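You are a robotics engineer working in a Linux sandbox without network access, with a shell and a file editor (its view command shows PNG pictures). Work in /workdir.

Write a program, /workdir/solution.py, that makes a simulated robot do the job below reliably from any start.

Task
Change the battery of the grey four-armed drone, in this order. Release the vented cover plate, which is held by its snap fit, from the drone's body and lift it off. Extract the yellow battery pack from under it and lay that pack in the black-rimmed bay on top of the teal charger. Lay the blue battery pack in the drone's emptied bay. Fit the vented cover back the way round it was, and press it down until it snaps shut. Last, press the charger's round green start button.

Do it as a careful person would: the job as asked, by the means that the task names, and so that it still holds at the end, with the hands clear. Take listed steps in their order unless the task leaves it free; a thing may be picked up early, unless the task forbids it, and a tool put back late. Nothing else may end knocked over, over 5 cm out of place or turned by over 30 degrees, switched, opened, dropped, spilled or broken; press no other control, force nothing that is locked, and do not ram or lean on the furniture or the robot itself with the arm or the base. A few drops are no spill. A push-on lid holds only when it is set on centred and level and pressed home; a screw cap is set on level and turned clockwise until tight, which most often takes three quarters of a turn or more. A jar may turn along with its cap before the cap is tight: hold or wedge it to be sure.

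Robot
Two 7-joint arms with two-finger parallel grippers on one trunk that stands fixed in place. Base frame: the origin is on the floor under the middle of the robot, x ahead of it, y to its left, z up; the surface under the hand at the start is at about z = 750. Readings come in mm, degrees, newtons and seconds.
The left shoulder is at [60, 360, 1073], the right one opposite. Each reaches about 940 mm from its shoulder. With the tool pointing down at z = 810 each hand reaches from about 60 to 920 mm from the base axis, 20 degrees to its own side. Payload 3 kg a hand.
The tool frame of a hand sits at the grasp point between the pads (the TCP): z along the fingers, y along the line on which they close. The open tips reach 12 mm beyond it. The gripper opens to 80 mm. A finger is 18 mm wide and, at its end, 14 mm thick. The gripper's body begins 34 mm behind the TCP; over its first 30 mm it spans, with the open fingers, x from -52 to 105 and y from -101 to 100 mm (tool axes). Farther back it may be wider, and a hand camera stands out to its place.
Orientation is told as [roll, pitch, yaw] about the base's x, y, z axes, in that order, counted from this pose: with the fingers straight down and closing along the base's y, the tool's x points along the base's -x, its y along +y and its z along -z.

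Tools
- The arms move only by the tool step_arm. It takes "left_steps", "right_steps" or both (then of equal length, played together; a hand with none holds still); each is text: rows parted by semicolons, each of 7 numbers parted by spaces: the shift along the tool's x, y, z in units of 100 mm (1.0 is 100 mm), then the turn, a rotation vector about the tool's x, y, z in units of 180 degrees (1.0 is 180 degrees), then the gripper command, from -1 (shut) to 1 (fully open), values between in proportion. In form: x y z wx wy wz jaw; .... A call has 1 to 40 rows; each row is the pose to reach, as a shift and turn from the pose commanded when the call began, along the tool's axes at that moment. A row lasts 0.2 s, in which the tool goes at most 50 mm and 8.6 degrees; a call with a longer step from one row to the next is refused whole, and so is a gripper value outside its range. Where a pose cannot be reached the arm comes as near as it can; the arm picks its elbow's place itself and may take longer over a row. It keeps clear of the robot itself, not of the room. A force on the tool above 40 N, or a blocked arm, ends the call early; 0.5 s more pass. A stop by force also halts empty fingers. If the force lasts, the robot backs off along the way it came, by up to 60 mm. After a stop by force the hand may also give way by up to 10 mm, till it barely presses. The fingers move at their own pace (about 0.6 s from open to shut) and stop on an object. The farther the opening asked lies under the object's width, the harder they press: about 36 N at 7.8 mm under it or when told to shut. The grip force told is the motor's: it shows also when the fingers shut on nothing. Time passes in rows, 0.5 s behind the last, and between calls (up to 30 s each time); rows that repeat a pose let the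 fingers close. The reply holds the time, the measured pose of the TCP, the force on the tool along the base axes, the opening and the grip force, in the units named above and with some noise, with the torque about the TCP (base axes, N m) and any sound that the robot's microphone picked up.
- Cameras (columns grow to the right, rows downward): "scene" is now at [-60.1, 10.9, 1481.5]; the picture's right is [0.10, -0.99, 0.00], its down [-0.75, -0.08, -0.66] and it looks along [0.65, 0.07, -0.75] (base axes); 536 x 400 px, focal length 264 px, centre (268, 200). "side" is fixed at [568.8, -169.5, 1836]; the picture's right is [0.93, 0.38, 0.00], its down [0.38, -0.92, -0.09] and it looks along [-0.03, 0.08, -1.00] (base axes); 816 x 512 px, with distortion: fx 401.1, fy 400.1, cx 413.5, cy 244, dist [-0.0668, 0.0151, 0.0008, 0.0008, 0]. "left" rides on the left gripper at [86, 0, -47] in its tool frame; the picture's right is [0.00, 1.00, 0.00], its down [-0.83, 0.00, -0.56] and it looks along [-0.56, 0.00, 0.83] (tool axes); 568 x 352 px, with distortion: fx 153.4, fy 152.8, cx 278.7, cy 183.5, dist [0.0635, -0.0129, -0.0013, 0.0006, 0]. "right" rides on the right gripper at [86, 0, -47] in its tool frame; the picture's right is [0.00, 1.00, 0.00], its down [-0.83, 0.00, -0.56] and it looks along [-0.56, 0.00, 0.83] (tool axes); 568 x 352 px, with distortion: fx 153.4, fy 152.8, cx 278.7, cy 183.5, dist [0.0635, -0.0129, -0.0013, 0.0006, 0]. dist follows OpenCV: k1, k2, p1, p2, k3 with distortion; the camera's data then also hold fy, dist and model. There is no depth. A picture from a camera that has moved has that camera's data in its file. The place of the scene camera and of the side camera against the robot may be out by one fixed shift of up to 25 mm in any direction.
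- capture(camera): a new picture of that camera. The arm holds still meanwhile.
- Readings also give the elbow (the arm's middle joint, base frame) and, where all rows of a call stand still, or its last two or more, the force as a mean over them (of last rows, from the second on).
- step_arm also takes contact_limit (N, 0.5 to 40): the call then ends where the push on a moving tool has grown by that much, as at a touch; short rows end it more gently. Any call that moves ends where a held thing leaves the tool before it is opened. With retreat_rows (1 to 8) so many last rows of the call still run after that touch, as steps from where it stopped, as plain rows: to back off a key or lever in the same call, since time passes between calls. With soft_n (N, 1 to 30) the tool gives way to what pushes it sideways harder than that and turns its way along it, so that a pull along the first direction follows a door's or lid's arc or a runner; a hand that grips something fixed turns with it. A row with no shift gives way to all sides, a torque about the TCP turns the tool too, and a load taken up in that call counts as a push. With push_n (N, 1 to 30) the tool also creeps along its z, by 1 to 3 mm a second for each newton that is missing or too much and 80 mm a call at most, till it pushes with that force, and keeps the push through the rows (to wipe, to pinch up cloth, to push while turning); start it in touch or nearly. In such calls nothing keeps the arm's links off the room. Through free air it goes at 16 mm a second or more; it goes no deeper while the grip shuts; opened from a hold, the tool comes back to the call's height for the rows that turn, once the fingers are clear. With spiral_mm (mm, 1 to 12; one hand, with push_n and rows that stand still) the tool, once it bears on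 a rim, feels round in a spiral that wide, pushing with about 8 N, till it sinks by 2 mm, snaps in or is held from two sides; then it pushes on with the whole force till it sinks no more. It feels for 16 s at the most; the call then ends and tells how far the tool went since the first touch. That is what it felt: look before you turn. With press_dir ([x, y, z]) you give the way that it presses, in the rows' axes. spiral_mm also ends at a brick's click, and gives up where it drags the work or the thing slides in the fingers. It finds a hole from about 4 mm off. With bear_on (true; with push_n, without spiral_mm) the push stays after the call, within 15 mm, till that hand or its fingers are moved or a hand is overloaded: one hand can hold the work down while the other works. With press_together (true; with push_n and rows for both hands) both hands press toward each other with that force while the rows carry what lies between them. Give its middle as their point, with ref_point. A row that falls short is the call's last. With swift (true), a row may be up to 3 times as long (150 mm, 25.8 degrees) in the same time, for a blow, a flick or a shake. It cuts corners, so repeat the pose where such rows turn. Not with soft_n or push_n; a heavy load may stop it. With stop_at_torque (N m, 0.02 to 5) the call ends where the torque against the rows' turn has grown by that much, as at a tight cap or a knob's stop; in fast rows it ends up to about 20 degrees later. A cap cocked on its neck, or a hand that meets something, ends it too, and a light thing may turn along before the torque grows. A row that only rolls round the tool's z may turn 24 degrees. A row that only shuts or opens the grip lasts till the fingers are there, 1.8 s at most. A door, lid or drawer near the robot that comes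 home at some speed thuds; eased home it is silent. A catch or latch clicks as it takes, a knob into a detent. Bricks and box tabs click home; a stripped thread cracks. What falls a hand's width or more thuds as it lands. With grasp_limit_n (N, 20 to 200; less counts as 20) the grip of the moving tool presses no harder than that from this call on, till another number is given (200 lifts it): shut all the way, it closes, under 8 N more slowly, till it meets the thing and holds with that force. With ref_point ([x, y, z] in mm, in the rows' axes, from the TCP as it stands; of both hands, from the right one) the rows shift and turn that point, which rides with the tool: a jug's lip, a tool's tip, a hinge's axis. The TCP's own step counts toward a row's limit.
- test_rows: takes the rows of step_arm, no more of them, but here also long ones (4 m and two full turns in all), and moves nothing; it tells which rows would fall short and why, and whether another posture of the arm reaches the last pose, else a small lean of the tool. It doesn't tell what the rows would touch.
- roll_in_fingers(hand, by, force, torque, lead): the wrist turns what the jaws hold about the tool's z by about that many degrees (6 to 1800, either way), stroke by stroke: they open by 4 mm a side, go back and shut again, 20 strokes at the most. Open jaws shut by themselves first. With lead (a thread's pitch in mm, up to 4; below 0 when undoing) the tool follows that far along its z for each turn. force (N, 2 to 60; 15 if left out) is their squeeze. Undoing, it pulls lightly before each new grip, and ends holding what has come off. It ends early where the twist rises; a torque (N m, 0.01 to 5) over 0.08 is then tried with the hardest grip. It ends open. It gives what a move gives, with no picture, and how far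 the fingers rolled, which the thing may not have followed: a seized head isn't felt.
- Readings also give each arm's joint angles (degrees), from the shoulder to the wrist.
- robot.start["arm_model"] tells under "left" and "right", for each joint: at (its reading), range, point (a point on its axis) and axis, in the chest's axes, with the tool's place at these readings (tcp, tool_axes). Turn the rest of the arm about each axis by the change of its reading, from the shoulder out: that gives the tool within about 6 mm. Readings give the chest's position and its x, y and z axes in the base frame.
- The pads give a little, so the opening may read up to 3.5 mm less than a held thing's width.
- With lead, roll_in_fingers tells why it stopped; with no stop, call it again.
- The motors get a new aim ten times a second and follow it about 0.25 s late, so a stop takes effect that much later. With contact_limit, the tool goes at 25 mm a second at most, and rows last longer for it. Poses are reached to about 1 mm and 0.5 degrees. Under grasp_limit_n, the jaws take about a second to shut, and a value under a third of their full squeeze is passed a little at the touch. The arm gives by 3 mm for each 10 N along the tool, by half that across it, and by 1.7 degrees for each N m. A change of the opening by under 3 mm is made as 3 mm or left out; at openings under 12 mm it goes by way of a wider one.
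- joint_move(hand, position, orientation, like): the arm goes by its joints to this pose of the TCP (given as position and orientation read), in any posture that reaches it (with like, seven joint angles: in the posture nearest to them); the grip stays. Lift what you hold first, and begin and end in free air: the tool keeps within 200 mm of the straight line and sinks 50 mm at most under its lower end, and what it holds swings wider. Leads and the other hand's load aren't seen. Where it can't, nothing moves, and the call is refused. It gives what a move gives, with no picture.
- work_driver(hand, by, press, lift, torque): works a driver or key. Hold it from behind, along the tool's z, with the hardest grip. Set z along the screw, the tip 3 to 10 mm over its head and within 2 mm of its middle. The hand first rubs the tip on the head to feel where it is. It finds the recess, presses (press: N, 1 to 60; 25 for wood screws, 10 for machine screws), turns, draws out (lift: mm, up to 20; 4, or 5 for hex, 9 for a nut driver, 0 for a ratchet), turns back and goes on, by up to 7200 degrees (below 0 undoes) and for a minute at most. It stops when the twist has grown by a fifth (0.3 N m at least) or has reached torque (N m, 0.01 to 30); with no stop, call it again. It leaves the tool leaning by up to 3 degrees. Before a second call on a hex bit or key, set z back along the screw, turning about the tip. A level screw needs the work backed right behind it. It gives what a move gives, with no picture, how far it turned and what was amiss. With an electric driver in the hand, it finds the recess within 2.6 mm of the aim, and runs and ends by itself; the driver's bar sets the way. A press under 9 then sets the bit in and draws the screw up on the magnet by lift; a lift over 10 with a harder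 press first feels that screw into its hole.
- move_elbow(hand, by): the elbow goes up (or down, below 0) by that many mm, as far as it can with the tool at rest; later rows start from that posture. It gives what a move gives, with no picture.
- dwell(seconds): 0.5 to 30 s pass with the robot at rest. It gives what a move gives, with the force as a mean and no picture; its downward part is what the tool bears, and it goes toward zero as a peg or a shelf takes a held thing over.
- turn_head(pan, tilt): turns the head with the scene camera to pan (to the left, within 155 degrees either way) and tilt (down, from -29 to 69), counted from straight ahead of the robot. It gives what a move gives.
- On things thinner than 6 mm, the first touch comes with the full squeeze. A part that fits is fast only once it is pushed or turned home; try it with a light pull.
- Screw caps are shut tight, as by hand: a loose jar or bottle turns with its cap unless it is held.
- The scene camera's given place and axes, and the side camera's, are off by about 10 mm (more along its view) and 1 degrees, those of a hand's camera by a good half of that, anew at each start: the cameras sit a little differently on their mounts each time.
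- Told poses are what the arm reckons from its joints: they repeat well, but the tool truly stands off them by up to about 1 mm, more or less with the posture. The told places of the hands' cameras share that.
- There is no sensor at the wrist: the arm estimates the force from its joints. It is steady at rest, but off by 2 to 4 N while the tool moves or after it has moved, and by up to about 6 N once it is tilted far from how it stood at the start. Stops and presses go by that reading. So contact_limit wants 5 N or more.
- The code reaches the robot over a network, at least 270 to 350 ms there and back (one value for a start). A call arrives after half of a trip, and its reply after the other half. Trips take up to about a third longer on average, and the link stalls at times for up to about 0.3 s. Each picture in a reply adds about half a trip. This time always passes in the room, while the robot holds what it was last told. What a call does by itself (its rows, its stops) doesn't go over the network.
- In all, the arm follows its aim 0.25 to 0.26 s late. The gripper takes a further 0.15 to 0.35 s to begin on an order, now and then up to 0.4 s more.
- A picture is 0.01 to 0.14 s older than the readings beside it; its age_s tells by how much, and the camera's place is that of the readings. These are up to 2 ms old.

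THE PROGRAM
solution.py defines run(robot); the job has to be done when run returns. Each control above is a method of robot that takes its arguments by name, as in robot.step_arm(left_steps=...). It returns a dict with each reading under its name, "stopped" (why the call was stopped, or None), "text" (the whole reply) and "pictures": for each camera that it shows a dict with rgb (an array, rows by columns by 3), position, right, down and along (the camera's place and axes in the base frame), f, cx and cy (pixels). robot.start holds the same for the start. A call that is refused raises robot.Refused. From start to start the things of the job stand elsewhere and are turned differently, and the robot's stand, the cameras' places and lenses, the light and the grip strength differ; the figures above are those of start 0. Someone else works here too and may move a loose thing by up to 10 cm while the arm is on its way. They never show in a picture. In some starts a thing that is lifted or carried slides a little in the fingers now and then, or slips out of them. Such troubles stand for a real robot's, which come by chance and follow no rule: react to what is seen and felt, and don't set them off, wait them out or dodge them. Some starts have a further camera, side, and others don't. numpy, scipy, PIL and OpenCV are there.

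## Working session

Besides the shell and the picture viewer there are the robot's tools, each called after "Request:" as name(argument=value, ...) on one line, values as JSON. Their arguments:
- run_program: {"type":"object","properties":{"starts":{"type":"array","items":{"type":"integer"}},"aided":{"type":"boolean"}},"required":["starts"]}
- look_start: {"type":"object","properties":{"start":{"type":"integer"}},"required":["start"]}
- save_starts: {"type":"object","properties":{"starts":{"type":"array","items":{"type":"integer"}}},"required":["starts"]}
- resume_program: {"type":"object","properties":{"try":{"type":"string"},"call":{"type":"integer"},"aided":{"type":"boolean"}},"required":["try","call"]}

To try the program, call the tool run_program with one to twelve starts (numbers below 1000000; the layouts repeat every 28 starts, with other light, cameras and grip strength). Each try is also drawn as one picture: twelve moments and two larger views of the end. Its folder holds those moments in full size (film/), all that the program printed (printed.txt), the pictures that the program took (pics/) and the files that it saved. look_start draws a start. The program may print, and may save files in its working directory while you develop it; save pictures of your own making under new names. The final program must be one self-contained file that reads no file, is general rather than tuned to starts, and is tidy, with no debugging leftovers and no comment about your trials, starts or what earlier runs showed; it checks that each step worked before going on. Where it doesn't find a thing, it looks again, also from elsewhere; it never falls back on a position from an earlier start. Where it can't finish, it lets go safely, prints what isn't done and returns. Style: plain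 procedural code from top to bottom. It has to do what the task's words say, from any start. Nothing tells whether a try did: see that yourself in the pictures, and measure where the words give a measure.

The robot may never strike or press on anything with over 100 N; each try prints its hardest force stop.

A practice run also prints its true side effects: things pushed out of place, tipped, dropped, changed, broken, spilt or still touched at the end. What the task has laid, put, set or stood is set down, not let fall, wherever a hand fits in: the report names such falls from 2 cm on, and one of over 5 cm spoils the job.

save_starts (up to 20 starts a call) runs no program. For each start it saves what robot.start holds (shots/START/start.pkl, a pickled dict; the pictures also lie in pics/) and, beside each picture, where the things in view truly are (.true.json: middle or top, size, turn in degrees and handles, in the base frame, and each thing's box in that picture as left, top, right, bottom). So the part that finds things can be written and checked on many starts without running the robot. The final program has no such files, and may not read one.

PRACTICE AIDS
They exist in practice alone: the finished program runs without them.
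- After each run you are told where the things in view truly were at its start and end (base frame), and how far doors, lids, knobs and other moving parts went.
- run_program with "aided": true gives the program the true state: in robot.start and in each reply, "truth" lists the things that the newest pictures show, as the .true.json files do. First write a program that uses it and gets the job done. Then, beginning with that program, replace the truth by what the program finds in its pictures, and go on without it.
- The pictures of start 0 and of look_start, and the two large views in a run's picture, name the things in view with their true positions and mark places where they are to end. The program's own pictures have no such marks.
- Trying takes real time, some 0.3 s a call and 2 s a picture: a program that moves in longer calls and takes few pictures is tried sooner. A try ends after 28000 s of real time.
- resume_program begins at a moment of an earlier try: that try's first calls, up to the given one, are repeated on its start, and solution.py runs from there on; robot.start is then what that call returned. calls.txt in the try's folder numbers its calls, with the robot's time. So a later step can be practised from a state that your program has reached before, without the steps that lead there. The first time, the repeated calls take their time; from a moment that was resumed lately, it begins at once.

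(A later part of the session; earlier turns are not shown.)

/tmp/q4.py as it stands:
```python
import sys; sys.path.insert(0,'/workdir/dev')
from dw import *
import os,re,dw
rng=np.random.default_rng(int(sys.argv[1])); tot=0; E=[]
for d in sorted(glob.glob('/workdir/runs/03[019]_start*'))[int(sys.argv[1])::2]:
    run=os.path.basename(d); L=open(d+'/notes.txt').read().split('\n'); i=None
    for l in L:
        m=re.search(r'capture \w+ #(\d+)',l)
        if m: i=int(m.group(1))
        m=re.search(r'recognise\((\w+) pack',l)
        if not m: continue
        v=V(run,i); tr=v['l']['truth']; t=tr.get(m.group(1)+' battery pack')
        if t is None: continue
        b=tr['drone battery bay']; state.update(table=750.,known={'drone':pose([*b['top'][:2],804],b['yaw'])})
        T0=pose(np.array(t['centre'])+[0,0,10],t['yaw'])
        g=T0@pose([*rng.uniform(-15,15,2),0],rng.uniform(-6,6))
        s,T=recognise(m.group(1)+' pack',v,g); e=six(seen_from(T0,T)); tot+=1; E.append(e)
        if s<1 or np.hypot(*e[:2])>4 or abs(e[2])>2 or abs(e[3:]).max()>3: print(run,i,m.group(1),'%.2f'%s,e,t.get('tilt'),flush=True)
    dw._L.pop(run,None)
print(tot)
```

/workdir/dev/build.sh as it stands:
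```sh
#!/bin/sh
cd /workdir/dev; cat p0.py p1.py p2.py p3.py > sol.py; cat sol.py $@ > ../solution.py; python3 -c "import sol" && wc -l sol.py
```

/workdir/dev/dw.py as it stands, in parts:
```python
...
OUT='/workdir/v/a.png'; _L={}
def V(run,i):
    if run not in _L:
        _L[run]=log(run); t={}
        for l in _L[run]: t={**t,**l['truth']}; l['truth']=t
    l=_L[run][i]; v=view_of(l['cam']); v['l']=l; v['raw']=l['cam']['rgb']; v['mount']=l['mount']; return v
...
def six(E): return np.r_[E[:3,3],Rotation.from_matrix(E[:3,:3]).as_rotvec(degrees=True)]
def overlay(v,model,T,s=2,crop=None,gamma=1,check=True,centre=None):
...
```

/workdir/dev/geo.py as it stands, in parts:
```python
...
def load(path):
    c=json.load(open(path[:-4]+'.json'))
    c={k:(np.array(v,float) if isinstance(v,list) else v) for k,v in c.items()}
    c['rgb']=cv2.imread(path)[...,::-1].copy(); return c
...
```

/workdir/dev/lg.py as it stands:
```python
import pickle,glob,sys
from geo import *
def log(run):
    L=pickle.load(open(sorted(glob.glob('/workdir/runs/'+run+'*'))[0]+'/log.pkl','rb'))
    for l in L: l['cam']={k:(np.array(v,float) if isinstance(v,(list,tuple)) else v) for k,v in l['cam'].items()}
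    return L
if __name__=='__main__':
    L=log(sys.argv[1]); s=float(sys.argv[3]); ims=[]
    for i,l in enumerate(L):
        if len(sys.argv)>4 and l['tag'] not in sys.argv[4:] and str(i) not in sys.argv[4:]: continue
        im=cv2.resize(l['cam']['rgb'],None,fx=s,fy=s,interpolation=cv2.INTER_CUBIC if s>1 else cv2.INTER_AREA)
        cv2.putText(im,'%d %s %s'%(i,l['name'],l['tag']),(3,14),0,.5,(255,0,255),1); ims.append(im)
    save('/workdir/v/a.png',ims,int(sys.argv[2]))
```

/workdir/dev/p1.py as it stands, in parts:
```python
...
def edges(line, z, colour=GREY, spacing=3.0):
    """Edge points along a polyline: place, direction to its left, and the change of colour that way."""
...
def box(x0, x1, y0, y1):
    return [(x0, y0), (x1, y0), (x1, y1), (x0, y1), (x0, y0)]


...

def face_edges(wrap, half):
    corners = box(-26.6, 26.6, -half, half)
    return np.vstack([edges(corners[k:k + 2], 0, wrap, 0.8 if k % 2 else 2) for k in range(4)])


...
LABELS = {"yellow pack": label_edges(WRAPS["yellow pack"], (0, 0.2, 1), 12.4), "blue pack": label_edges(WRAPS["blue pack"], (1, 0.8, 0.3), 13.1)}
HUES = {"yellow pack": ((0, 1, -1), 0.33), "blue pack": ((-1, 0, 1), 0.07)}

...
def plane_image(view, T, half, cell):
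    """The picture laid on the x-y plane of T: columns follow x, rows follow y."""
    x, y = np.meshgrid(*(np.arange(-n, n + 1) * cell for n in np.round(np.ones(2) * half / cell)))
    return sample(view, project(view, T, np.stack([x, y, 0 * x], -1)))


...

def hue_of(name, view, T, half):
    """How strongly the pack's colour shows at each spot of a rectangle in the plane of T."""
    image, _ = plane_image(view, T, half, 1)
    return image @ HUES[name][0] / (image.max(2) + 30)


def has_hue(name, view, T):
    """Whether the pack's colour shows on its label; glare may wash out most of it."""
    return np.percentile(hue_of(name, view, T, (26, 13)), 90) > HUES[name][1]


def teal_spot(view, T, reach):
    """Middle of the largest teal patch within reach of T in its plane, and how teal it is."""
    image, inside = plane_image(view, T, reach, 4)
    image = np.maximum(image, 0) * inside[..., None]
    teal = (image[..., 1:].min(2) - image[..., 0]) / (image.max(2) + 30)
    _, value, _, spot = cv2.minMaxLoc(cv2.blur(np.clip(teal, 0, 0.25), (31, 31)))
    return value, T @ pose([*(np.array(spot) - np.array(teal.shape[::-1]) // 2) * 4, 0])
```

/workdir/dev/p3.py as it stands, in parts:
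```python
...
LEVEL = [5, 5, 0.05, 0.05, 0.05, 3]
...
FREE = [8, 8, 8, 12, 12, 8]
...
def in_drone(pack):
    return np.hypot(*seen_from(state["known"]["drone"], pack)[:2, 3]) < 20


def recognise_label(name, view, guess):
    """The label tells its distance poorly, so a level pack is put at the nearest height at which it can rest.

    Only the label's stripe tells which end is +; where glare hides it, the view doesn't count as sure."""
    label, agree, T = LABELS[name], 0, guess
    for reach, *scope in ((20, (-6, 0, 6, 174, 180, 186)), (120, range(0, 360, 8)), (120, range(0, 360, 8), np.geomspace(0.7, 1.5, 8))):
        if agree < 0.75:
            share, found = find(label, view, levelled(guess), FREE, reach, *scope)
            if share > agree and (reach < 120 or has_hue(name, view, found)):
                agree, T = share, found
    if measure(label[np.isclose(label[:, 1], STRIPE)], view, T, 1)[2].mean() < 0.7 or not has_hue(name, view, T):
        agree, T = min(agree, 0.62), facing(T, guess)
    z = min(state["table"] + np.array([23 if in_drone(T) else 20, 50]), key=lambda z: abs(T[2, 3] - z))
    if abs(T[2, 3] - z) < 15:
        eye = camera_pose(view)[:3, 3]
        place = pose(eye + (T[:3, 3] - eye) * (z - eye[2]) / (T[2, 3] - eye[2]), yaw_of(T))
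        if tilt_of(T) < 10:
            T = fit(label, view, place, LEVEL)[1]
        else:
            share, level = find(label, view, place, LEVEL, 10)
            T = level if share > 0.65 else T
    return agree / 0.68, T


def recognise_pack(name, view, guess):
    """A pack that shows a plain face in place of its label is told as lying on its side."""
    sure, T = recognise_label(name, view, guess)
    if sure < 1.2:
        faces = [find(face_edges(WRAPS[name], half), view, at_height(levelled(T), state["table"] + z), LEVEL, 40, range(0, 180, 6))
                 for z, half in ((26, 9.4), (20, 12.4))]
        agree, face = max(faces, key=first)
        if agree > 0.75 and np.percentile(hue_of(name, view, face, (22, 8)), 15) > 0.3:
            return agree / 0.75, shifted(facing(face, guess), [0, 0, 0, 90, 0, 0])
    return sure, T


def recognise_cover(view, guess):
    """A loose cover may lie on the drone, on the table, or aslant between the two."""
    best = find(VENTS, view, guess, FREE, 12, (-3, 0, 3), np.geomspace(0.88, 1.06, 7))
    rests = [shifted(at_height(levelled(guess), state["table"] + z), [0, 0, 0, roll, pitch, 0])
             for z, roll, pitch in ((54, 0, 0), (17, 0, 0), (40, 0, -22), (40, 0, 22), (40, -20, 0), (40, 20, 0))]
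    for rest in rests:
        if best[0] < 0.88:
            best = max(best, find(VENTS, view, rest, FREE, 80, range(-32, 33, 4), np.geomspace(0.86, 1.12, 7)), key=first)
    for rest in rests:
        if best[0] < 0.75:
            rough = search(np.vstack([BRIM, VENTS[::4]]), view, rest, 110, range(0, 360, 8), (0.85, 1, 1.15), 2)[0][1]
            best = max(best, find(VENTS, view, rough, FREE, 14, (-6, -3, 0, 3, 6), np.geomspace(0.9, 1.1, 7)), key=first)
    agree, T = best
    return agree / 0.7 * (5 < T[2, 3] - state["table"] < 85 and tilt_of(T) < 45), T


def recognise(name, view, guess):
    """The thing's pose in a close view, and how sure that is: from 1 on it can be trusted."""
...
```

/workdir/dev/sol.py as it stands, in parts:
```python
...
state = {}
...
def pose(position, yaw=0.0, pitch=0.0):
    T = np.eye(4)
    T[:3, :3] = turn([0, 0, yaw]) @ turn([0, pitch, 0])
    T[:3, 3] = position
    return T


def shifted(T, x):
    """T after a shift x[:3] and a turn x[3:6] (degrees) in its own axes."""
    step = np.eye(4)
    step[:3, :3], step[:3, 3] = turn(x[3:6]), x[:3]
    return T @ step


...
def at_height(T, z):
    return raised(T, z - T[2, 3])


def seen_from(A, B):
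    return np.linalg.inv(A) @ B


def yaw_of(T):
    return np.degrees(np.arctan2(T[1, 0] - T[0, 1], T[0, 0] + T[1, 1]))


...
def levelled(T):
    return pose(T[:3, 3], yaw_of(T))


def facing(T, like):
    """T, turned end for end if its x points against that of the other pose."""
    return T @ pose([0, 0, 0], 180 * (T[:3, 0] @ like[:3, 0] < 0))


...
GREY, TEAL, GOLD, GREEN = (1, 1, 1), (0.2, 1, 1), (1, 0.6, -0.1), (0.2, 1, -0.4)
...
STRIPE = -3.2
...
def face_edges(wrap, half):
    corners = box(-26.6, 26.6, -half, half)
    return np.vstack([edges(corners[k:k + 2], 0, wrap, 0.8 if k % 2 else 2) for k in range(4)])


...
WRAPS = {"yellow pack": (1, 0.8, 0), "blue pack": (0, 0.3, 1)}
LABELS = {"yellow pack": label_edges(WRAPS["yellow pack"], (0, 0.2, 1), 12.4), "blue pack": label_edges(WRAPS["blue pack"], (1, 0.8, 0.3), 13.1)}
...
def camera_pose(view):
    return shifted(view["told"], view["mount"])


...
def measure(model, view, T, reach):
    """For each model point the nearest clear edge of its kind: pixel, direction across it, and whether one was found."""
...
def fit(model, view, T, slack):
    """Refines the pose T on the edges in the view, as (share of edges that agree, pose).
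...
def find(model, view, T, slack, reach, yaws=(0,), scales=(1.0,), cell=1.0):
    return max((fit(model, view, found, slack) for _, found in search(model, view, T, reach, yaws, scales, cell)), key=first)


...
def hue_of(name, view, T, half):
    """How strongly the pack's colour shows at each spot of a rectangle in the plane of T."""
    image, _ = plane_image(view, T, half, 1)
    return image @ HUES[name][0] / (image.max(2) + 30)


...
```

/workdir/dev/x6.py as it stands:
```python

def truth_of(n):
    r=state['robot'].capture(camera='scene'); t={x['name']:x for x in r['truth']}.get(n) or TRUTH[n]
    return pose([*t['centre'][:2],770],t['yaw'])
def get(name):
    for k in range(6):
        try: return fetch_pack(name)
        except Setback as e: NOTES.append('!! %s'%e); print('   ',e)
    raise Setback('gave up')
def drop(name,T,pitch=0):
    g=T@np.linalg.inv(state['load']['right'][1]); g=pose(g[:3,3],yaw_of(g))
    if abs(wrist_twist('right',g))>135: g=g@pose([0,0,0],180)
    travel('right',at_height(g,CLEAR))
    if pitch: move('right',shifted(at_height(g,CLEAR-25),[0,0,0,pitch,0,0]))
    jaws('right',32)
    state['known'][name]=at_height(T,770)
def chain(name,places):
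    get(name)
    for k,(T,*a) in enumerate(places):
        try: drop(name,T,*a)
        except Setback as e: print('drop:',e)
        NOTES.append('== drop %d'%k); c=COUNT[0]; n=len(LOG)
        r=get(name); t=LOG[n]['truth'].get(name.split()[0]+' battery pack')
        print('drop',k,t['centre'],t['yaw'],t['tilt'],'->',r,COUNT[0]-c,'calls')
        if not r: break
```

```bash
cd /workdir; python3 dev/c.py 045 65 '== drop 1' 62 | cut -c1-130; echo ......; python3 dev/c.py 045 65 '== drop 4' 70 | cut -c1-130
```

```text
== drop 1
102 R 418 -251 810.0|-39 0 90 F-3,2,14 o45.4  
103 R 420 -251 828.2|-40 -0 90  o46.2  
105 R 420 -250 833.1|-0 0 90  o46.2  
106 right #8 y[403,-249,763] -90 t90 b[466,-80,760] 8 t0 d[363,169,753] -102 t v[384,396,804] -91 t0
 (yellow pack) -> 1.33 [ 402.8 -250.3 775.7 90. 0. -89.9] 12.5s
108 R 402 -250 832.0|-0 0 90  o46.2  
109 right #9 v[384,395,804] -91 t0
 (yellow pack) -> 1.33 [ 402.9 -250.1 775.7 90. 0. -90. ] 11.1s
110 R 403 -250 804.7|0 0 90  o46.2  
111 right #10
 (yellow pack) -> 1.32 [ 402.4 -250.2 775.7 90. 0. -90.2] 12.5s
112 R 403 -250 804.9|0 0 90  o80.1  
113 R 403 -250 794.6|0 -18 -1  o80.1  
114 R 402 -250 794.5|-0 -18 0  o80.1  
115 R 402 -250 773.1|-0 -18 -0  o80.1  
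116 R 402 -250 773.5|0 -18 -0  o69.4  
117 R 402 -250 846.7|0 -18 -0  o69.4  
118 scene #11 y[403,-250,836] -90 t90
 spot(blue pack) -> [464. -92. 770. 0. 0. 10.] 2.0s
120 R 425 -312 846.8|0 -0 90  o69.4  
121 R 426 -311 800.5|-0 44 91  o69.4  
122 R 425 -311 770.4|0 44 90  o69.4  force on the tool changed b
123 R 425 -311 770.4|0 44 90  o79.5  
124 R 425 -311 793.0|0 44 90  o79.5  
125 R 425 -311 792.9|0 44 90  o45.4  
126 R 424 -312 832.3|0 44 90  o45.4  
128 R 424 -308 832.3|0 -0 -180  o45.4  
129 right #12 y[425,-314,760] 0 t0
 (yellow pack) -> 1.32 [ 425.9 -314.3 769.7 -0. -0. -0.4] 0.3s
130 R 427 -315 798.9|0 0 180  o45.4  
131 right #13
 (yellow pack) -> 1.47 [ 425.5 -314.1 769.7 -0. -0. -0.3] 0.3s
132 R 425 -314 792.5|0 0 179  o45.4  
133 R 426 -314 792.8|-0 -0 180  o45.4  
134 R 425 -314 771.6|0 -0 180  o45.4  
135 R 426 -314 771.3|0 -0 180  o25.5  
136 R 425 -314 832.6|0 -0 180  o25.5  
138 R 450 -178 831.9|-0 0 126  o0.0  held thing left the tool; t
== drop 2
139 R 449 -178 831.9|-0 -0 126  o45.6  
141 right #14 y[443,-206,760] -43 t0
 (yellow pack) -> 1.44 [ 443.7 -206.4 769.7 -0. -0. -42. ] 0.3s
143 R 443 -206 832.1|0 0 138  o45.6  
144 right #15
 (yellow pack) -> 0.91 [ 443.5 -206.5 769.7 -0. -0. -42.4] 1.2s
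146 R 460 -160 842.3|0 -0 137  o45.6  
147 right #16 v[384,396,804] -91 t0
 (yellow pack) -> 1.39 [ 443.8 -206.1 769.7 -0. -0. -42.6] 0.3s
148 R 444 -206 798.5|0 0 138  o45.6  
149 right #17 v[384,395,804] -91 t0
 (yellow pack) -> 1.44 [ 443.9 -206.7 769.7 -0. -0. -42.9] 0.4s
150 R 444 -207 793.2|0 0 137  o45.6  
151 R 444 -207 793.2|-0 -0 137  o45.6  
152 R 444 -207 770.1|0 0 137  o45.6  
153 R 444 -206 770.5|0 0 137  o25.5  
154 R 444 -207 831.8|0 -0 137  o25.5  
156 R 465 -52 832.4|0 0 -172  o25.5  
157 R 465 -52 832.4|0 0 -172  o32.5  
== drop 3
158 R 465 -52 832.4|0 0 -172  o46.5  
160 right #18 y[463,-52,760] 8 t0
......
== drop 4
198 R 468 -58 831.1|0 0 78  o46.5  
200 right #23 y[513,-37,763] -58 t90 b[466,-80,760] 8 t0 d[363,169,753] -102 t v[384,395,804] -91 t1
 (yellow pack) -> 1.33 [514.7 -38. 775.7 90. -0. 122. ] 12.3s
202 R 515 -38 832.6|0 -0 122  o46.5  
203 right #24
 (yellow pack) -> 1.00 [508.8 -36.6 769.7 -0. 0. -57.5] 13.4s
205 R 536 4 842.0|-0 -0 122  o46.5  
206 right #25 v[384,396,804] -91 t1
 (yellow pack) -> 0.91 [515.5 -35.8 769.7 0. -0. -58.2] 11.1s
208 R 488 -76 832.0|-0 0 122  o46.5  
209 right #26 v[384,395,804] -91 t1
 (yellow pack) -> 1.33 [515.1 -37.8 775.7 90. 0. -58. ] 13.1s
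211 R 487 -79 832.2|0 -0 122  o46.5  
212 right #27
 (yellow pack) -> 1.33 [515.1 -37.5 775.7 90. 0. -58. ] 12.7s
213 R 515 -39 804.5|-0 0 122  o46.5  
214 right #28 v[384,396,804] -91 t1
 (yellow pack) -> 0.96 [509.8 -35.8 769.7 0. -0. -60.7] 12.8s
!! the yellow pack isn't where it was a moment ago
215 R 516 -39 804.5|-0 0 122  o46.5  
216 R 515 -39 832.3|-0 0 122  o46.5  
218 R 510 -36 832.2|0 -0 119  o46.5  
219 right #29 v[384,395,804] -91 t1
 (yellow pack) -> 0.64 [510.1 -36.3 769.7 0. 0. -57.4] 16.3s
221 R 539 4 841.6|0 0 119  o46.5  
222 right #30 v[384,396,804] -91 t1
 (yellow pack) -> 0.91 [515.1 -35.8 769.7 0. 0. -58.2] 11.1s
224 R 487 -76 832.4|-0 -0 122  o46.5  
225 right #31 v[384,395,804] -91 t1
 (yellow pack) -> 1.33 [514.8 -38. 775.7 90. 0. -58.1] 13.3s
227 right #32
 (yellow pack) -> 1.33 [514.9 -38. 775.7 90. 0. -58.2] 13.8s
228 R 515 -38 804.1|0 0 122  o46.5  
229 right #33
 (yellow pack) -> 1.01 [509.3 -36. 769.7 -0. -0. -58.1] 11.8s
!! the yellow pack isn't where it was a moment ago
230 R 515 -38 804.3|0 0 122  o46.5  
231 R 515 -38 831.9|0 0 122  o46.5  
233 R 510 -36 832.1|0 -0 122  o46.5  
234 right #34
 (yellow pack) -> 0.98 [508.8 -36.9 769.7 0. 0. -58.2] 15.5s
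236 R 537 3 842.1|-0 0 122  o46.5  
237 right #35
 (yellow pack) -> 0.91 [515.1 -35.8 769.7 0. -0. -58.3] 13.4s
239 R 486 -77 831.9|-0 -0 122  o46.5  
240 right #36
 (yellow pack) -> 1.33 [515.2 -38.2 775.7 90. 0. -58.3] 13.6s
242 right #37
 (yellow pack) -> 1.33 [515.2 -38. 775.7 90. 0. -58.1] 13.4s
243 R 515 -38 804.2|0 -0 122  o46.5  
244 right #38
 (yellow pack) -> 0.91 [501.6 -14.1 741.8 -0.8 4.2 -58.1] 13.5s
!! the yellow pack isn't where it was a moment ago
245 R 516 -38 804.5|0 0 122  o46.5  
246 R 515 -38 832.4|0 0 122  o46.5  
248 R 502 -14 832.4|-0 0 122  o46.5  
249 right #39
 (yellow pack) -> 1.33 [515.3 -37.7 775.7 90. 0. -58.2] 14.4s
251 R 516 -38 831.6|0 0 122  o46.5  
252 right #40
 (yellow pack) -> 0.98 [509.1 -36.3 769.7 -0. 0. -57. ] 12.9s
254 R 535 5 842.1|0 0 123  o46.5  
255 right #41 v[384,396,804] -91 t1
 (yellow pack) -> 0.91 [515.7 -35.8 769.7 -0. 0. -58.5] 16.1s
257 R 488 -76 831.3|-0 -0 122  o46.5  
258 right #42 v[384,395,804] -91 t1
 (yellow pack) -> 1.33 [514.7 -38.4 775.7 90. 0. -58.1] 12.8s
260 R 487 -78 832.6|0 0 122  o46.5  
261 right #43
```

```bash
cd /workdir; cat > /tmp/h3.py <<'E'
import sys; sys.path.insert(0,'/workdir/dev')
from dw import *
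state.update(table=750.,known={'drone':pose([364,169,804],-102)})
ims=[]
for i in (23,24,25,26,28,29,33,38):
    v=V('045_start65',i); t=v['l']['truth']['yellow battery pack']; T0=pose([*t['centre'][:2],776],t['yaw'])
    out=[]
    for z,half in ((26,9.4),(20,12.4)):
        m=face_edges(WRAPS['yellow pack'],half)
        a,T=find(m,v,at_height(T0@pose([8,-5,0],4),750+z),LEVEL,40,range(0,180,6))
        h=hue_of('yellow pack',v,T,(22,8))
        out.append('%.2f %s h%s'%(a,six(seen_from(T0,T))[[0,1,5]],np.percentile(h,(5,15,30,50))))
        if z==26: ims.append(overlay(v,None,T,s=3,crop=(300,300)))
    print(i,*out)
cv2.imwrite(OUT,np.vstack([np.hstack(ims[:4]),np.hstack(ims[4:])])[...,::-1])
E
python3 /tmp/h3.py
```

```text
23 1.00 [  1.86   0.64 179.78] h[0.43 0.49 0.54 0.56] 0.65 [ -0.97   2.   179.7 ] h[0.04 0.23 0.47 0.55]
24 1.00 [  2.14   1.55 179.52] h[0.17 0.24 0.33 0.42] 0.64 [ -2.44  -2.27 179.85] h[0.03 0.16 0.29 0.38]
25 0.99 [  2.02   2.02 179.76] h[0.02 0.12 0.29 0.51] 0.69 [ 0.35  2.79 -0.05] h[0.02 0.15 0.31 0.48]
26 1.00 [  2.05   1.23 179.87] h[0.31 0.49 0.55 0.58] 0.66 [-3.58 -0.    0.21] h[0.04 0.17 0.45 0.56]
28 0.99 [  2.38   1.67 179.81] h[0.1  0.2  0.34 0.42] 0.49 [-2.26 -0.89 -0.14] h[0.11 0.17 0.33 0.42]
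29 0.98 [ 2.29  1.57 -0.06] h[0.06 0.11 0.26 0.4 ] 0.66 [-1.91  6.14 -0.57] h[0.04 0.07 0.17 0.32]
33 0.99 [  2.11   1.7  179.84] h[0.09 0.19 0.33 0.42] 0.53 [ 11.28 -15.06  89.07] h[-0.11 -0.    0.01  0.01]
38 0.97 [  2.26   1.5  179.99] h[0.12 0.22 0.35 0.44] 0.64 [ -3.74   5.5  179.74] h[0.03 0.13 0.23 0.34]
```

View /workdir/v/a.png

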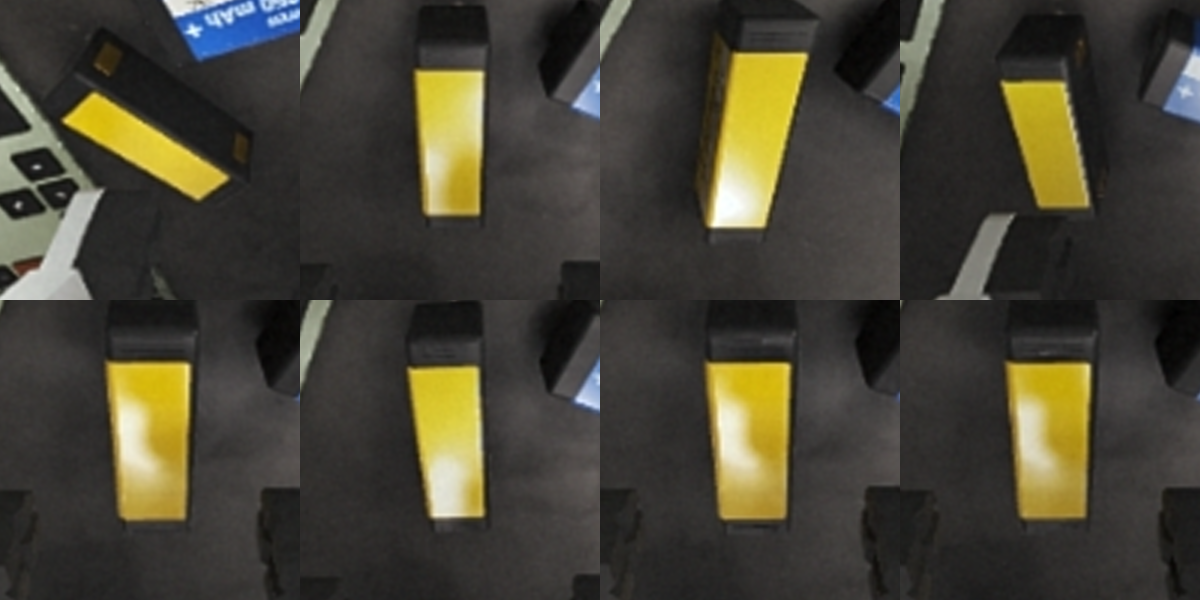

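```bash
cd /workdir; python3 - <<'E'
s=open('dev/p1.py').read()
a=s.index('def face_edges('); b=s.index('VENTS = ')
s=s[:a]+'''def flank_edges(wrap):
    corners = box(-26.6, 26.6, -9.4, 9.4)
    return np.vstack([edges(corners[k:k + 2], 0, wrap, 0.8 if k % 2 else 2) for k in range(4)])


'''+s[b:]
s=s.replace('''HUES = {''','''PADS = np.vstack([edges(box(x - 3, x + 3, -6, 6), 0, GOLD, 1) for x in (-28, 28)])
HUES = {''')
a=s.index('def hue_of('); b=s.index('def teal_spot(')
s=s[:a]+'''def has_hue(name, view, T):
    """Whether the pack's colour shows on its face; glare may wash out most of it."""
    hue, least = HUES[name]
    image, _ = plane_image(view, T, (26, 13), 1)
    return np.percentile(image @ hue / (image.max(2) + 30), 90) > least


'''+s[b:]
open('dev/p1.py','w').write(s)
s=open('dev/p3.py').read()
a=s.index('def recognise_pack('); b=s.index('def recognise_cover(')
s=s[:a]+'''def recognise_pack(name, view, guess):
    """A pack that shows a flank or its contact pads in place of its label is told as lying on its side."""
    sure, T = recognise_label(name, view, guess)
    for face, z in ((flank_edges(WRAPS[name]), 26), (PADS, 20)):
        if sure < 1.2:
            agree, found = find(face, view, at_height(levelled(guess), state["table"] + z), LEVEL, 100, range(0, 180, 6))
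            if agree > 0.85 and (face is PADS or has_hue(name, view, found)):
                return agree / 0.85, shifted(facing(found, guess), [0, 0, 0, 90, 0, 0])
    return sure, T


'''+s[b:]
open('dev/p3.py','w').write(s)
E
cat > dev/x7.py <<'E'
def experiment():
    blue=truth_of('blue battery pack')
    state["known"].setdefault("yellow pack", state["known"]["drone"] @ pose([0, 0, -4]))
    try: chain('yellow pack',[(pose([420,-250,770],180),-42),(pose([420,-250,770],180),42),(pose([420,-250,770],-90),44),(blue@pose([0,0,0],80),),(blue@pose([5,22,0],70),),(blue@pose([0,15,0],10),)])
    except Setback as e: print(e)
E
sed -i 's/for k in range(6):/for k in range(3):/' dev/x6.py
python3 dev/res.py 041_start65 55 x6.py x7.py
```

```text
1135 sol.py
[0, 3, 31, 55, 70, 83, 94, 104, 115, 126, 137]
```

Request:
resume_program(try="runs/041_start65", call=55, aided=true)

```text
start 65: the program ran to its end; ended at 393 s after 129 calls; force stops 0; side effects: drone frame/cap is still touched; yellow battery pack was let fall 5 cm into its place; picture: runs/046_start65/film.png
truly, at the start (base frame, mm): drone frame middle [365.0, 187.0, 780.0], turned -90.0 degrees; yellow battery pack middle [365.0, 169.0, 790.0], turned -90.0 degrees; charger bay top [812.0, -344.0, 780.0], turned -90.0 degrees; blue battery pack middle [466.0, -80.0, 760.0], turned 8.0 degrees; drone battery bay top [365.0, 169.0, 753.0], turned -102.0 degrees; charger start button middle [746.0, -420.0, 782.0], slid to -0.0 (shut 0.0, open 2.0); vented cover middle [369.0, 170.0, 796.0], turned -90.0 degrees; space key middle [565.0, 167.0, 755.0], slid to -0.0 (shut 0.0, open 1.0); left alt key middle [562.0, 236.0, 755.0], slid to -0.0 (shut 0.0, open 1.0); letter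 v key middle [582.0, 196.0, 756.0], slid to -0.0 (shut 0.0, open 1.0); letter c key middle [581.0, 214.0, 756.0], slid to -0.0 (shut 0.0, open 1.0); letter b key middle [582.0, 177.0, 756.0], slid to -0.0 (shut 0.0, open 1.0); function key middle [561.0, 262.0, 755.0], slid to -0.0 (shut 0.0, open 1.0); letter x key middle [580.0, 233.0, 756.0], slid to -0.0 (shut 0.0, open 1.0); letter n key middle [583.0, 159.0, 756.0], slid to -0.0 (shut 0.0, open 1.0); letter z key middle [580.0, 251.0, 756.0], slid to -0.0 (shut 0.0, open 1.0)
truly, at the end (base frame, mm): drone frame middle [363.0, 187.0, 780.0], turned -90.0 degrees; yellow battery pack middle [468.0, -119.0, 771.0], turned -82.0 degrees; charger bay top [812.0, -344.0, 780.0], turned -90.0 degrees; blue battery pack middle [466.0, -80.0, 760.0], turned 8.0 degrees; drone battery bay top [363.0, 169.0, 753.0], turned -102.0 degrees; charger start button middle [746.0, -420.0, 782.0], slid to -0.0 (shut 0.0, open 2.0); vented cover middle [381.0, 397.0, 798.0], turned -92.0 degrees; keypad point key middle [574.0, -81.0, 755.0], slid to -0.0 (shut 0.0, open 1.0); keypad enter key middle [584.0, -99.0, 756.0], slid to -0.0 (shut 0.0, open 1.0); keypad zero key middle [573.0, -53.0, 755.0], slid to -0.0 (shut 0.0, open 1.0); spare drone shell middle [422.0, 489.0, 765.0], turned -90.0 degrees; keypad three key middle [592.0, -80.0, 756.0], slid to -0.0 (shut 0.0, open 1.0); red printed clip middle [430.0, 485.0, 763.0], turned -90.0 degrees; wireless mouse middle [614.0, -143.0, 765.0], turned -87.0 degrees; keypad two key middle [591.0, -61.0, 756.0], slid to -0.0 (shut 0.0, open 1.0); grey printed clip middle [414.0, 503.0, 762.0], turned -90.0 degrees
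truly, parts that move: charger start button slides from 0 (shut) to 2 (open) mm: -0 at the start, -0 to -0 on the way, -0 at the end; space key slides from 0 (shut) to 1 (open) mm: -0 at the start, -0 to -0 on the way, -0 at the end; left alt key slides from 0 (shut) to 1 (open) mm: -0 at the start, -0 to -0 on the way, -0 at the end; letter v key slides from 0 (shut) to 1 (open) mm: -0 at the start, -0 to -0 on the way, -0 at the end; letter c key slides from 0 (shut) to 1 (open) mm: -0 at the start, -0 to -0 on the way, -0 at the end; letter b key slides from 0 (shut) to 1 (open) mm: -0 at the start, -0 to -0 on the way, -0 at the end; function key slides from 0 (shut) to 1 (open) mm: -0 at the start, -0 to -0 on the way, -0 at the end; letter x key slides from 0 (shut) to 1 (open) mm: -0 at the start, -0 to -0 on the way, -0 at the end
    the yellow pack slipped out of the fingers
drop 0 [422.0, -249.0, 760.0] -174.0 0 -> True 45 calls
drop 1 [419.0, -248.0, 760.0] 180.0 0 -> True 11 calls
drop 2 [415.0, -251.0, 760.0] -89.0 0 -> True 12 calls
    the yellow pack isn't where it was a moment ago
    the yellow pack isn't where it was a moment ago
    the yellow pack isn't where it was a moment ago
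gave up
```

```bash
cd /workdir; python3 dev/c.py 046 65 '== drop 3' 70 | cut -c1-130; python3 - <<'E'
import pickle,cv2,numpy as np
L=pickle.load(open('runs/046_start65/log.pkl','rb'))
ims=[l['cam']['rgb'][:,84:484] for l in L[-6:]]
im=np.vstack([np.hstack(ims[:3]),np.hstack(ims[3:])])
cv2.imwrite('v/a.png',im[...,::-1])
E
```

```text
== drop 3
154 R 466 -80 832.5|0 0 88  o46.5  
156 right #16 y[468,-119,771] -82 t20 b[466,-80,760] 8 t0 d[363,169,753] -102 t v[381,397,798] -92 t12
 (yellow pack) -> 1.27 [ 469.7 -123. 780.2 2.6 15.3 -82.8] 14.6s
158 R 470 -124 832.0|-0 -0 97  o46.5  
159 right #17 v[381,396,798] -92 t12
 (yellow pack) -> 1.16 [ 466.4 -102.6 769.7 0. -0. -82.1] 2.3s
161 R 466 -102 832.0|0 0 98  o46.5  
162 right #18 v[382,396,798] -92 t12
 (yellow pack) -> 1.15 [ 467.7 -110.6 769.7 -0. -0. -82.6] 15.6s
163 R 467 -110 798.5|0 0 98  o46.5  
164 right #19 v[382,397,798] -92 t12
 (yellow pack) -> 1.08 [466. -99.6 769.7 -0. -0. -81.8] 16.1s
!! the yellow pack isn't where it was a moment ago
165 R 467 -110 798.7|0 0 98  o46.5  
166 R 468 -111 832.1|0 -0 97  o46.5  
168 R 465 -99 832.1|0 -0 98  o46.5  
169 right #20
 (yellow pack) -> 1.35 [ 469.9 -124.1 782.5 0.1 13.4 -82.4] 13.6s
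171 R 470 -124 832.2|0 -0 98  o46.5  
172 right #21 v[382,396,798] -92 t12
 (yellow pack) -> 1.22 [ 468.8 -121. 769.7 -0. 0. -81.2] 0.6s
174 R 469 -121 832.1|-0 0 99  o46.5  
175 right #22 v[381,397,798] -92 t12
 (yellow pack) -> 1.13 [ 469.8 -128.6 769.7 -0. 0. -81.9] 3.8s
176 R 470 -128 798.3|-0 0 98  o46.5  
177 right #23
 (yellow pack) -> 1.10 [ 467.9 -114.6 769.7 -0. 0. -81.7] 16.6s
!! the yellow pack isn't where it was a moment ago
178 R 470 -129 798.5|-0 0 98  o46.5  
179 R 470 -128 832.6|-0 0 98  o46.5  
181 R 468 -115 831.5|-0 -0 98  o46.5  
182 right #24
 (yellow pack) -> 1.13 [ 470. -128.5 769.7 -0. 0. -81.8] 2.9s
183 R 470 -128 798.9|0 0 98  o46.5  
184 right #25 v[382,397,798] -92 t12
 (yellow pack) -> 1.10 [ 468.6 -120. 769.7 -0. 0. -81.7] 3.3s
!! the yellow pack isn't where it was a moment ago
```

View /workdir/v/a.png

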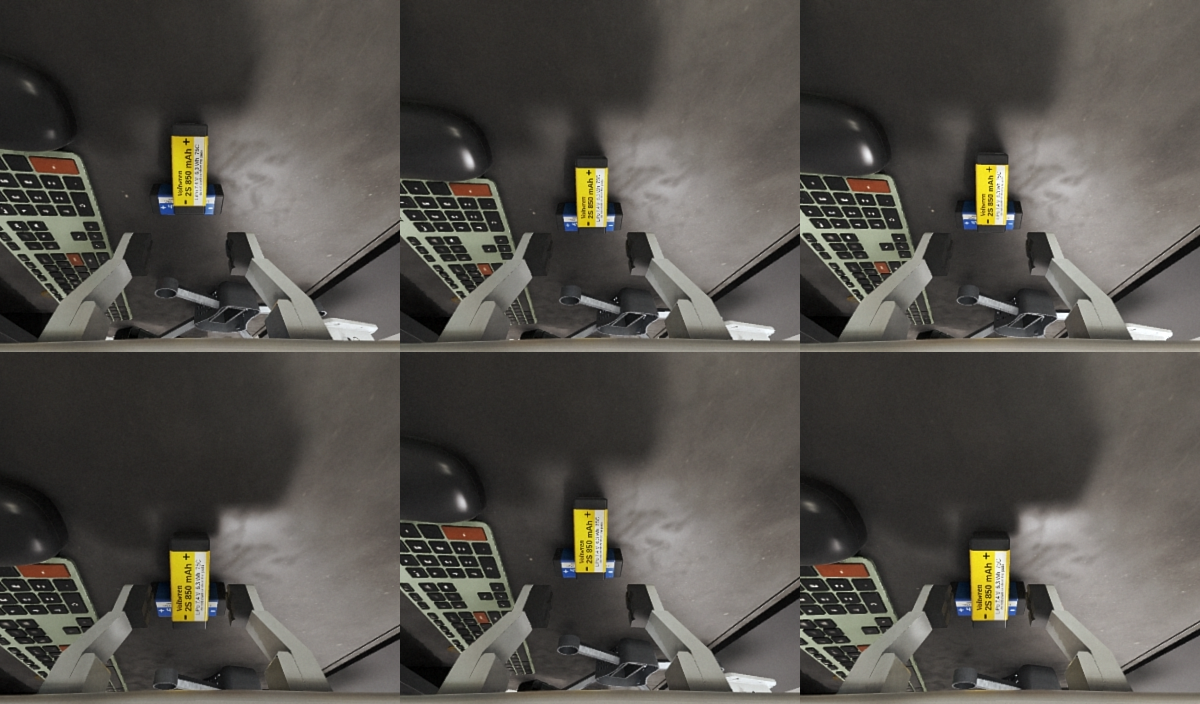

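```bash
cd /workdir; python3 - <<'E'
s=open('dev/p3.py').read()
a=s.index('def recognise_label('); b=s.index('def recognise_pack(')
s=s[:a]+'''def resting_pose(label, view, T):
    """The label tells its distance poorly: it is put level at a height at which a pack can rest, unless a leaning pose fits better."""
    eye = camera_pose(view)[:3, 3]
    rest = min(np.array([23 if in_drone(T) else 20, 50]), key=lambda z: abs(state["table"] + z - T[2, 3]))
    low, high = (pose(eye + (T[:3, 3] - eye) * (state["table"] + z - eye[2]) / (T[2, 3] - eye[2]), yaw_of(T)) for z in (rest, rest + 10))
    level = max(fit(label, view, low, LEVEL), find(label, view, low, LEVEL, 10), key=first)
    if level[0] > 0.86:
        return level
    leaning = max((find(label, view, shifted(high, [0, 0, 0, 0, pitch, 0]), FREE, 25, (0,), np.geomspace(0.85, 1.3, 9)) for pitch in (0, 20, -20)), key=first)
    return leaning if leaning[0] > level[0] + 0.12 else level


def recognise_label(name, view, guess):
    """Only the label's stripe tells which end is +; where glare hides it, the view doesn't count as sure."""
    label, agree, T = LABELS[name], 0, guess
    for reach, *scope in ((20, (-6, 0, 6, 174, 180, 186)), (120, range(0, 360, 8)), (120, range(0, 360, 8), np.geomspace(0.7, 1.5, 8))):
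        if agree < 0.75:
            share, found = find(label, view, levelled(guess), FREE, reach, *scope)
            if share > agree and (reach < 120 or has_hue(name, view, found)):
                agree, T = share, found
    agree, T = resting_pose(label, view, T)
    if measure(label[np.isclose(label[:, 1], STRIPE)], view, T, 1)[2].mean() < 0.7 or not has_hue(name, view, T):
        agree, T = min(agree, 0.62), facing(T, guess)
    return agree / 0.68, T


'''+s[b:]
open('dev/p3.py','w').write(s)
E
dev/build.sh; cat > /tmp/h4.py <<'E'
import sys; sys.path.insert(0,'/workdir/dev')
from dw import *
state.update(table=750.,known={'drone':pose([364,169,804],-102)})
for run,ids in (('046_start65',range(16,26)),('045_start65',(8,10,23,24,25,28,29,38))):
  for i in ids:
    v=V(run,i); t=v['l']['truth']['yellow battery pack']; T0=pose([*t['centre'][:2],770],t['yaw'])
    s,T=recognise('yellow pack',v,T0@pose([8,-5,0],4)); print(i,'%.2f'%s,six(seen_from(T0,T)),flush=True)
E
sed -i "s#glob.glob('/workdir/runs/03\[019\]_start\*')#glob.glob('/workdir/runs/03[19]_start*')+glob.glob('/workdir/runs/04[01]_start*')#" /tmp/q4.py
export OMP_NUM_THREADS=1; python3 /tmp/h4.py & (time python3 /tmp/q4.py 0) > /tmp/q0.txt 2>&1 ; wait; cat /tmp/q0.txt
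```

```text
1137 sol.py
16 1.27 [ 4.21  1.16 10.11  2.66 15.62 -1.11]
17 1.46 [ 5.76  0.94 11.73  0.97 16.59 -0.33]
18 1.33 [ 5.49  1.26 12.22  0.84 14.5  -0.94]
19 1.36 [ 5.63  1.35 11.52 -0.7  17.14 -0.14]
20 1.32 [ 4.91  1.17 11.55  0.64 15.18 -0.39]
21 1.46 [ 5.98  0.98 11.72 -0.96 16.63  0.05]
22 1.44 [ 7.07  1.14 13.77 -1.57 14.43 -0.08]
23 1.41 [ 6.02  1.08 11.35 -0.12 17.74 -0.23]
24 1.36 [ 6.75  1.07 13.7  -0.44 14.17 -0.5 ]
25 1.41 [ 5.83  1.13 11.27  0.01 17.71 -0.21]
8 1.18 [ 1.48 -0.18  6.   90.   -0.04 -0.05]
10 1.16 [ 1.41 -0.65  6.   90.   -0.18 -0.19]
23 1.18 [ 1.86  0.64  6.   90.   -0.17 -0.17]
24 1.18 [ 2.14  1.55  6.   90.   -0.37 -0.39]
25 1.16 [ 2.02  2.02  6.   90.   -0.19 -0.19]
28 1.16 [ 2.38  1.67  6.   90.   -0.14 -0.16]
29 1.15 [ 2.29  1.57  6.   90.   -0.05 -0.06]
38 1.14 [ 2.26  1.5   6.   90.   -0.   -0.01]
031_start28 19 blue 0.91 [ 9.27  1.87 -9.69 -2.64 -4.32 -1.47] 0
031_start28 20 blue 0.97 [-0.02 -0.8  -0.   -0.    0.   -2.61] 0
031_start28 21 blue 1.28 [ 7.41 -0.8  -7.13 -1.94 -2.6  -0.2 ] 0
031_start30 18 blue 1.27 [-7.44  3.23 -8.64 -1.68  4.16  0.02] 0
031_start30 19 blue 0.91 [ 0.16  0.21 -0.    0.    0.   -1.04] 0
031_start30 21 blue 1.23 [-8.8   1.08 -9.24 -0.64  3.72 -0.89] 0
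031_start34 20 blue 1.36 [-0.63  0.42 -2.22 -1.92  0.15 -0.08] 0
031_start36 13 yellow 1.35 [ 0.9  -0.75  3.44 -0.32 -1.9  -0.25] 0
031_start38 22 blue 1.39 [-3.26  0.42 -7.65 -1.34  6.89 -0.29] 0
039_start28 18 blue 0.91 [ 0.6  -2.18 -0.    0.    0.   -0.79] 0
039_start28 20 blue 1.30 [ 7.1  -1.52 -6.55 -0.71 -1.8  -0.96] 0
039_start28 23 blue 1.22 [ 12.06  -1.28 -10.16   0.55  -2.98  -0.93] 0
039_start42 13 yellow 1.36 [ 3.43  0.55  2.59 -0.27 -1.39 -0.36] 0
039_start44 18 blue 1.35 [-5.11 -2.62 -7.11 -0.68  2.65 -0.13] 0
039_start46 22 blue 0.91 [-1.51 -0.24 -0.    0.    0.    0.53] 0
039_start46 24 blue 0.91 [-1.55 -0.42 -0.    0.    0.    0.36] 0
039_start46 27 blue 0.91 [-1.5  -0.41 -0.   -0.    0.    0.54] 0
039_start46 31 blue 0.91 [-1.48 -0.08  0.   -0.    0.    0.58] 0
039_start46 35 blue 0.91 [-1.51 -0.46 -0.   -0.    0.    0.5 ] 0
039_start46 38 blue 0.91 [-1.17 -0.32 -0.   -0.    0.    0.35] 0
039_start46 40 blue 0.91 [-1.5  -0.4  -0.   -0.    0.    0.44] 0
039_start46 43 blue 0.91 [-1.36 -0.38 -0.   -0.    0.    0.67] 0
039_start46 47 blue 0.91 [-1.64 -0.48  0.   -0.    0.    0.33] 0
039_start46 51 blue 1.34 [-7.74  0.14 -7.19 -1.53  3.23 -0.18] 0
040_start46 20 blue 1.28 [-8.83 -0.21 -9.94  0.63  3.93 -0.16] 0
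040_start46 21 blue 0.91 [-1.5   0.16 -0.    0.    0.    0.32] 0
040_start46 23 blue 1.30 [-8.91  0.07 -7.48 -1.22  3.53 -0.06] 0
040_start55 13 yellow 1.44 [ 2.32 -0.69  2.33 -0.08 -2.36  0.25] 0
040_start55 23 blue 1.26 [ 2.53 -1.13 -6.38 -2.39 -4.01 -0.93] 0
040_start57 23 blue 1.45 [-3.25 -0.79 -8.03 -4.12  5.17 -0.52] 0
041_start61 19 blue 1.21 [ -5.72   0.98 -10.6   -2.08   9.14   0.19] 0
041_start61 20 blue 1.14 [-6.31 -0.37 -6.58 -0.02  2.33 -0.76] 0
041_start63 25 blue 1.23 [-4.98 -0.09 -8.18 -1.72  4.76  0.48] 0
041_start67 19 blue 1.36 [-7.53  0.08 -6.23 -1.21  2.44  0.11] 0
041_start67 20 blue 0.91 [-0.49 -1.56 -0.   -0.   -0.   -1.2 ] 0
041_start67 22 blue 1.34 [-7.19 -0.5  -6.27 -1.25  2.43 -0.36] 0
041_start67 23 blue 0.91 [-6.97 -0.25 -8.03 -0.56  2.49 -0.62] 0
041_start67 25 blue 1.39 [-7.56  0.23 -6.21 -0.95  2.3  -0.52] 0
041_start69 18 blue 1.27 [ 7.28 -0.62 -8.63 -2.56 -3.14 -1.54] 0
041_start69 19 blue 1.41 [ 6.06 -1.09 -5.14 -0.76 -2.14 -0.78] 0
041_start69 22 blue 1.25 [ 4.44 -1.62 -9.11 -0.3  -7.35 -0.37] 0
222

real	5m40.048s
user	5m25.960s
sys	0m0.919s
```

```bash
cd /workdir; python3 - <<'E'
s=open('dev/p3.py').read()
a=s.index('def resting_pose('); b=s.index('def recognise_label(')
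s=s[:a]+'''def resting_pose(label, view, T):
    """The label tells its distance poorly, so it is put level at a height at which a pack can rest, unless it is clearly propped up."""
    eye = camera_pose(view)[:3, 3]
    z = min(state["table"] + np.array([23 if in_drone(T) else 20, 50]), key=lambda z: abs(T[2, 3] - z))
    place = pose(eye + (T[:3, 3] - eye) * (z - eye[2]) / (T[2, 3] - eye[2]), yaw_of(T))
    agree, level = max(fit(label, view, place, LEVEL), find(label, view, place, LEVEL, 10), key=first)
    if agree < 0.86:
        leans = [levelled(T) @ pose([0, 0, 0], 0, pitch) for pitch in (0, 20, -20)]
        share, propped = max((find(label, view, lean, FREE, 25, (0,), np.geomspace(0.8, 1.3, 11)) for lean in leans), key=first)
        if share > agree + 0.1 and abs(propped[2, 3] - z) > 5 and propped[2, 3] > state["table"] + 25:
            return share, propped
    return agree, level


'''+s[b:]
s=s.replace('''    agree, T = resting_pose(label, view, T)
''','''    share, T = resting_pose(label, view, T)
    agree = min(max(agree, share), share + 0.25)
''')
open('dev/p3.py','w').write(s)
E
dev/build.sh; sed -i 's/(8,10,23,24,25,28,29,38)/(8,24,38)/' /tmp/h4.py
export OMP_NUM_THREADS=1; (python3 /tmp/h4.py; python3 /tmp/q4.py 1 > /tmp/q1.txt 2>&1) & python3 /tmp/q4.py 0 > /tmp/q0.txt 2>&1 ; wait; cat /tmp/q0.txt /tmp/q1.txt
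```

```text
1140 sol.py
16 1.27 [ 4.2   1.16 10.18  2.64 15.37 -1.13]
17 1.46 [ 6.03  0.94 12.1   0.86 16.26 -0.34]
18 1.33 [ 5.49  1.26 12.24  0.81 14.48 -0.93]
19 1.36 [ 5.66  1.35 11.56 -0.71 17.1  -0.14]
20 1.35 [ 5.27  1.14 12.55  0.11 13.34 -0.39]
21 1.46 [ 6.18  0.97 12.   -1.01 16.41  0.04]
22 1.42 [ 6.24  1.13 12.56 -1.13 15.62 -0.12]
23 1.41 [ 6.04  1.08 11.37 -0.12 17.73 -0.23]
24 1.36 [ 6.66  1.07 13.56 -0.35 14.3  -0.5 ]
25 1.41 [ 5.76  1.13 11.21  0.02 17.77 -0.21]
8 1.18 [ 1.48 -0.18  6.   90.   -0.04 -0.05]
24 1.18 [ 2.14  1.55  6.   90.   -0.37 -0.39]
38 1.14 [ 2.26  1.5   6.   90.   -0.   -0.01]
031_start28 19 blue 0.91 [ 0.41 -1.36 -0.   -0.    0.   -0.01] 0
031_start30 19 blue 0.91 [ 0.16  0.21 -0.    0.    0.   -1.04] 0
039_start28 18 blue 0.91 [ 0.6  -2.18 -0.    0.    0.   -0.79] 0
039_start46 22 blue 0.91 [-1.51 -0.24 -0.    0.    0.    0.53] 0
039_start46 24 blue 0.91 [-1.55 -0.42 -0.    0.    0.    0.36] 0
039_start46 27 blue 0.91 [-1.5  -0.41 -0.   -0.    0.    0.54] 0
039_start46 31 blue 0.91 [-1.48 -0.08  0.   -0.    0.    0.58] 0
039_start46 35 blue 0.91 [-1.51 -0.46 -0.   -0.    0.    0.5 ] 0
039_start46 38 blue 0.91 [-1.17 -0.32 -0.   -0.    0.    0.35] 0
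039_start46 40 blue 0.91 [-1.5  -0.4  -0.   -0.    0.    0.44] 0
039_start46 43 blue 0.91 [-1.36 -0.38 -0.   -0.    0.    0.67] 0
039_start46 47 blue 0.91 [-1.64 -0.48  0.   -0.    0.    0.33] 0
040_start46 21 blue 0.91 [-1.5   0.16 -0.    0.    0.    0.32] 0
041_start67 20 blue 0.91 [-0.49 -1.56 -0.   -0.   -0.   -1.2 ] 0
041_start67 23 blue 0.91 [-0.93 -0.94 -0.   -0.   -0.   -0.77] 0
222
031_start29 12 yellow 1.34 [-7.87 -0.99  0.   -0.   -0.    0.53] 0
039_start41 18 blue 0.91 [-0.94 -0.09 -0.   -0.    0.   -0.48] 0
040_start58 19 blue 0.91 [-0.75 -0.56 -0.   -0.    0.   -1.17] 0
203
```

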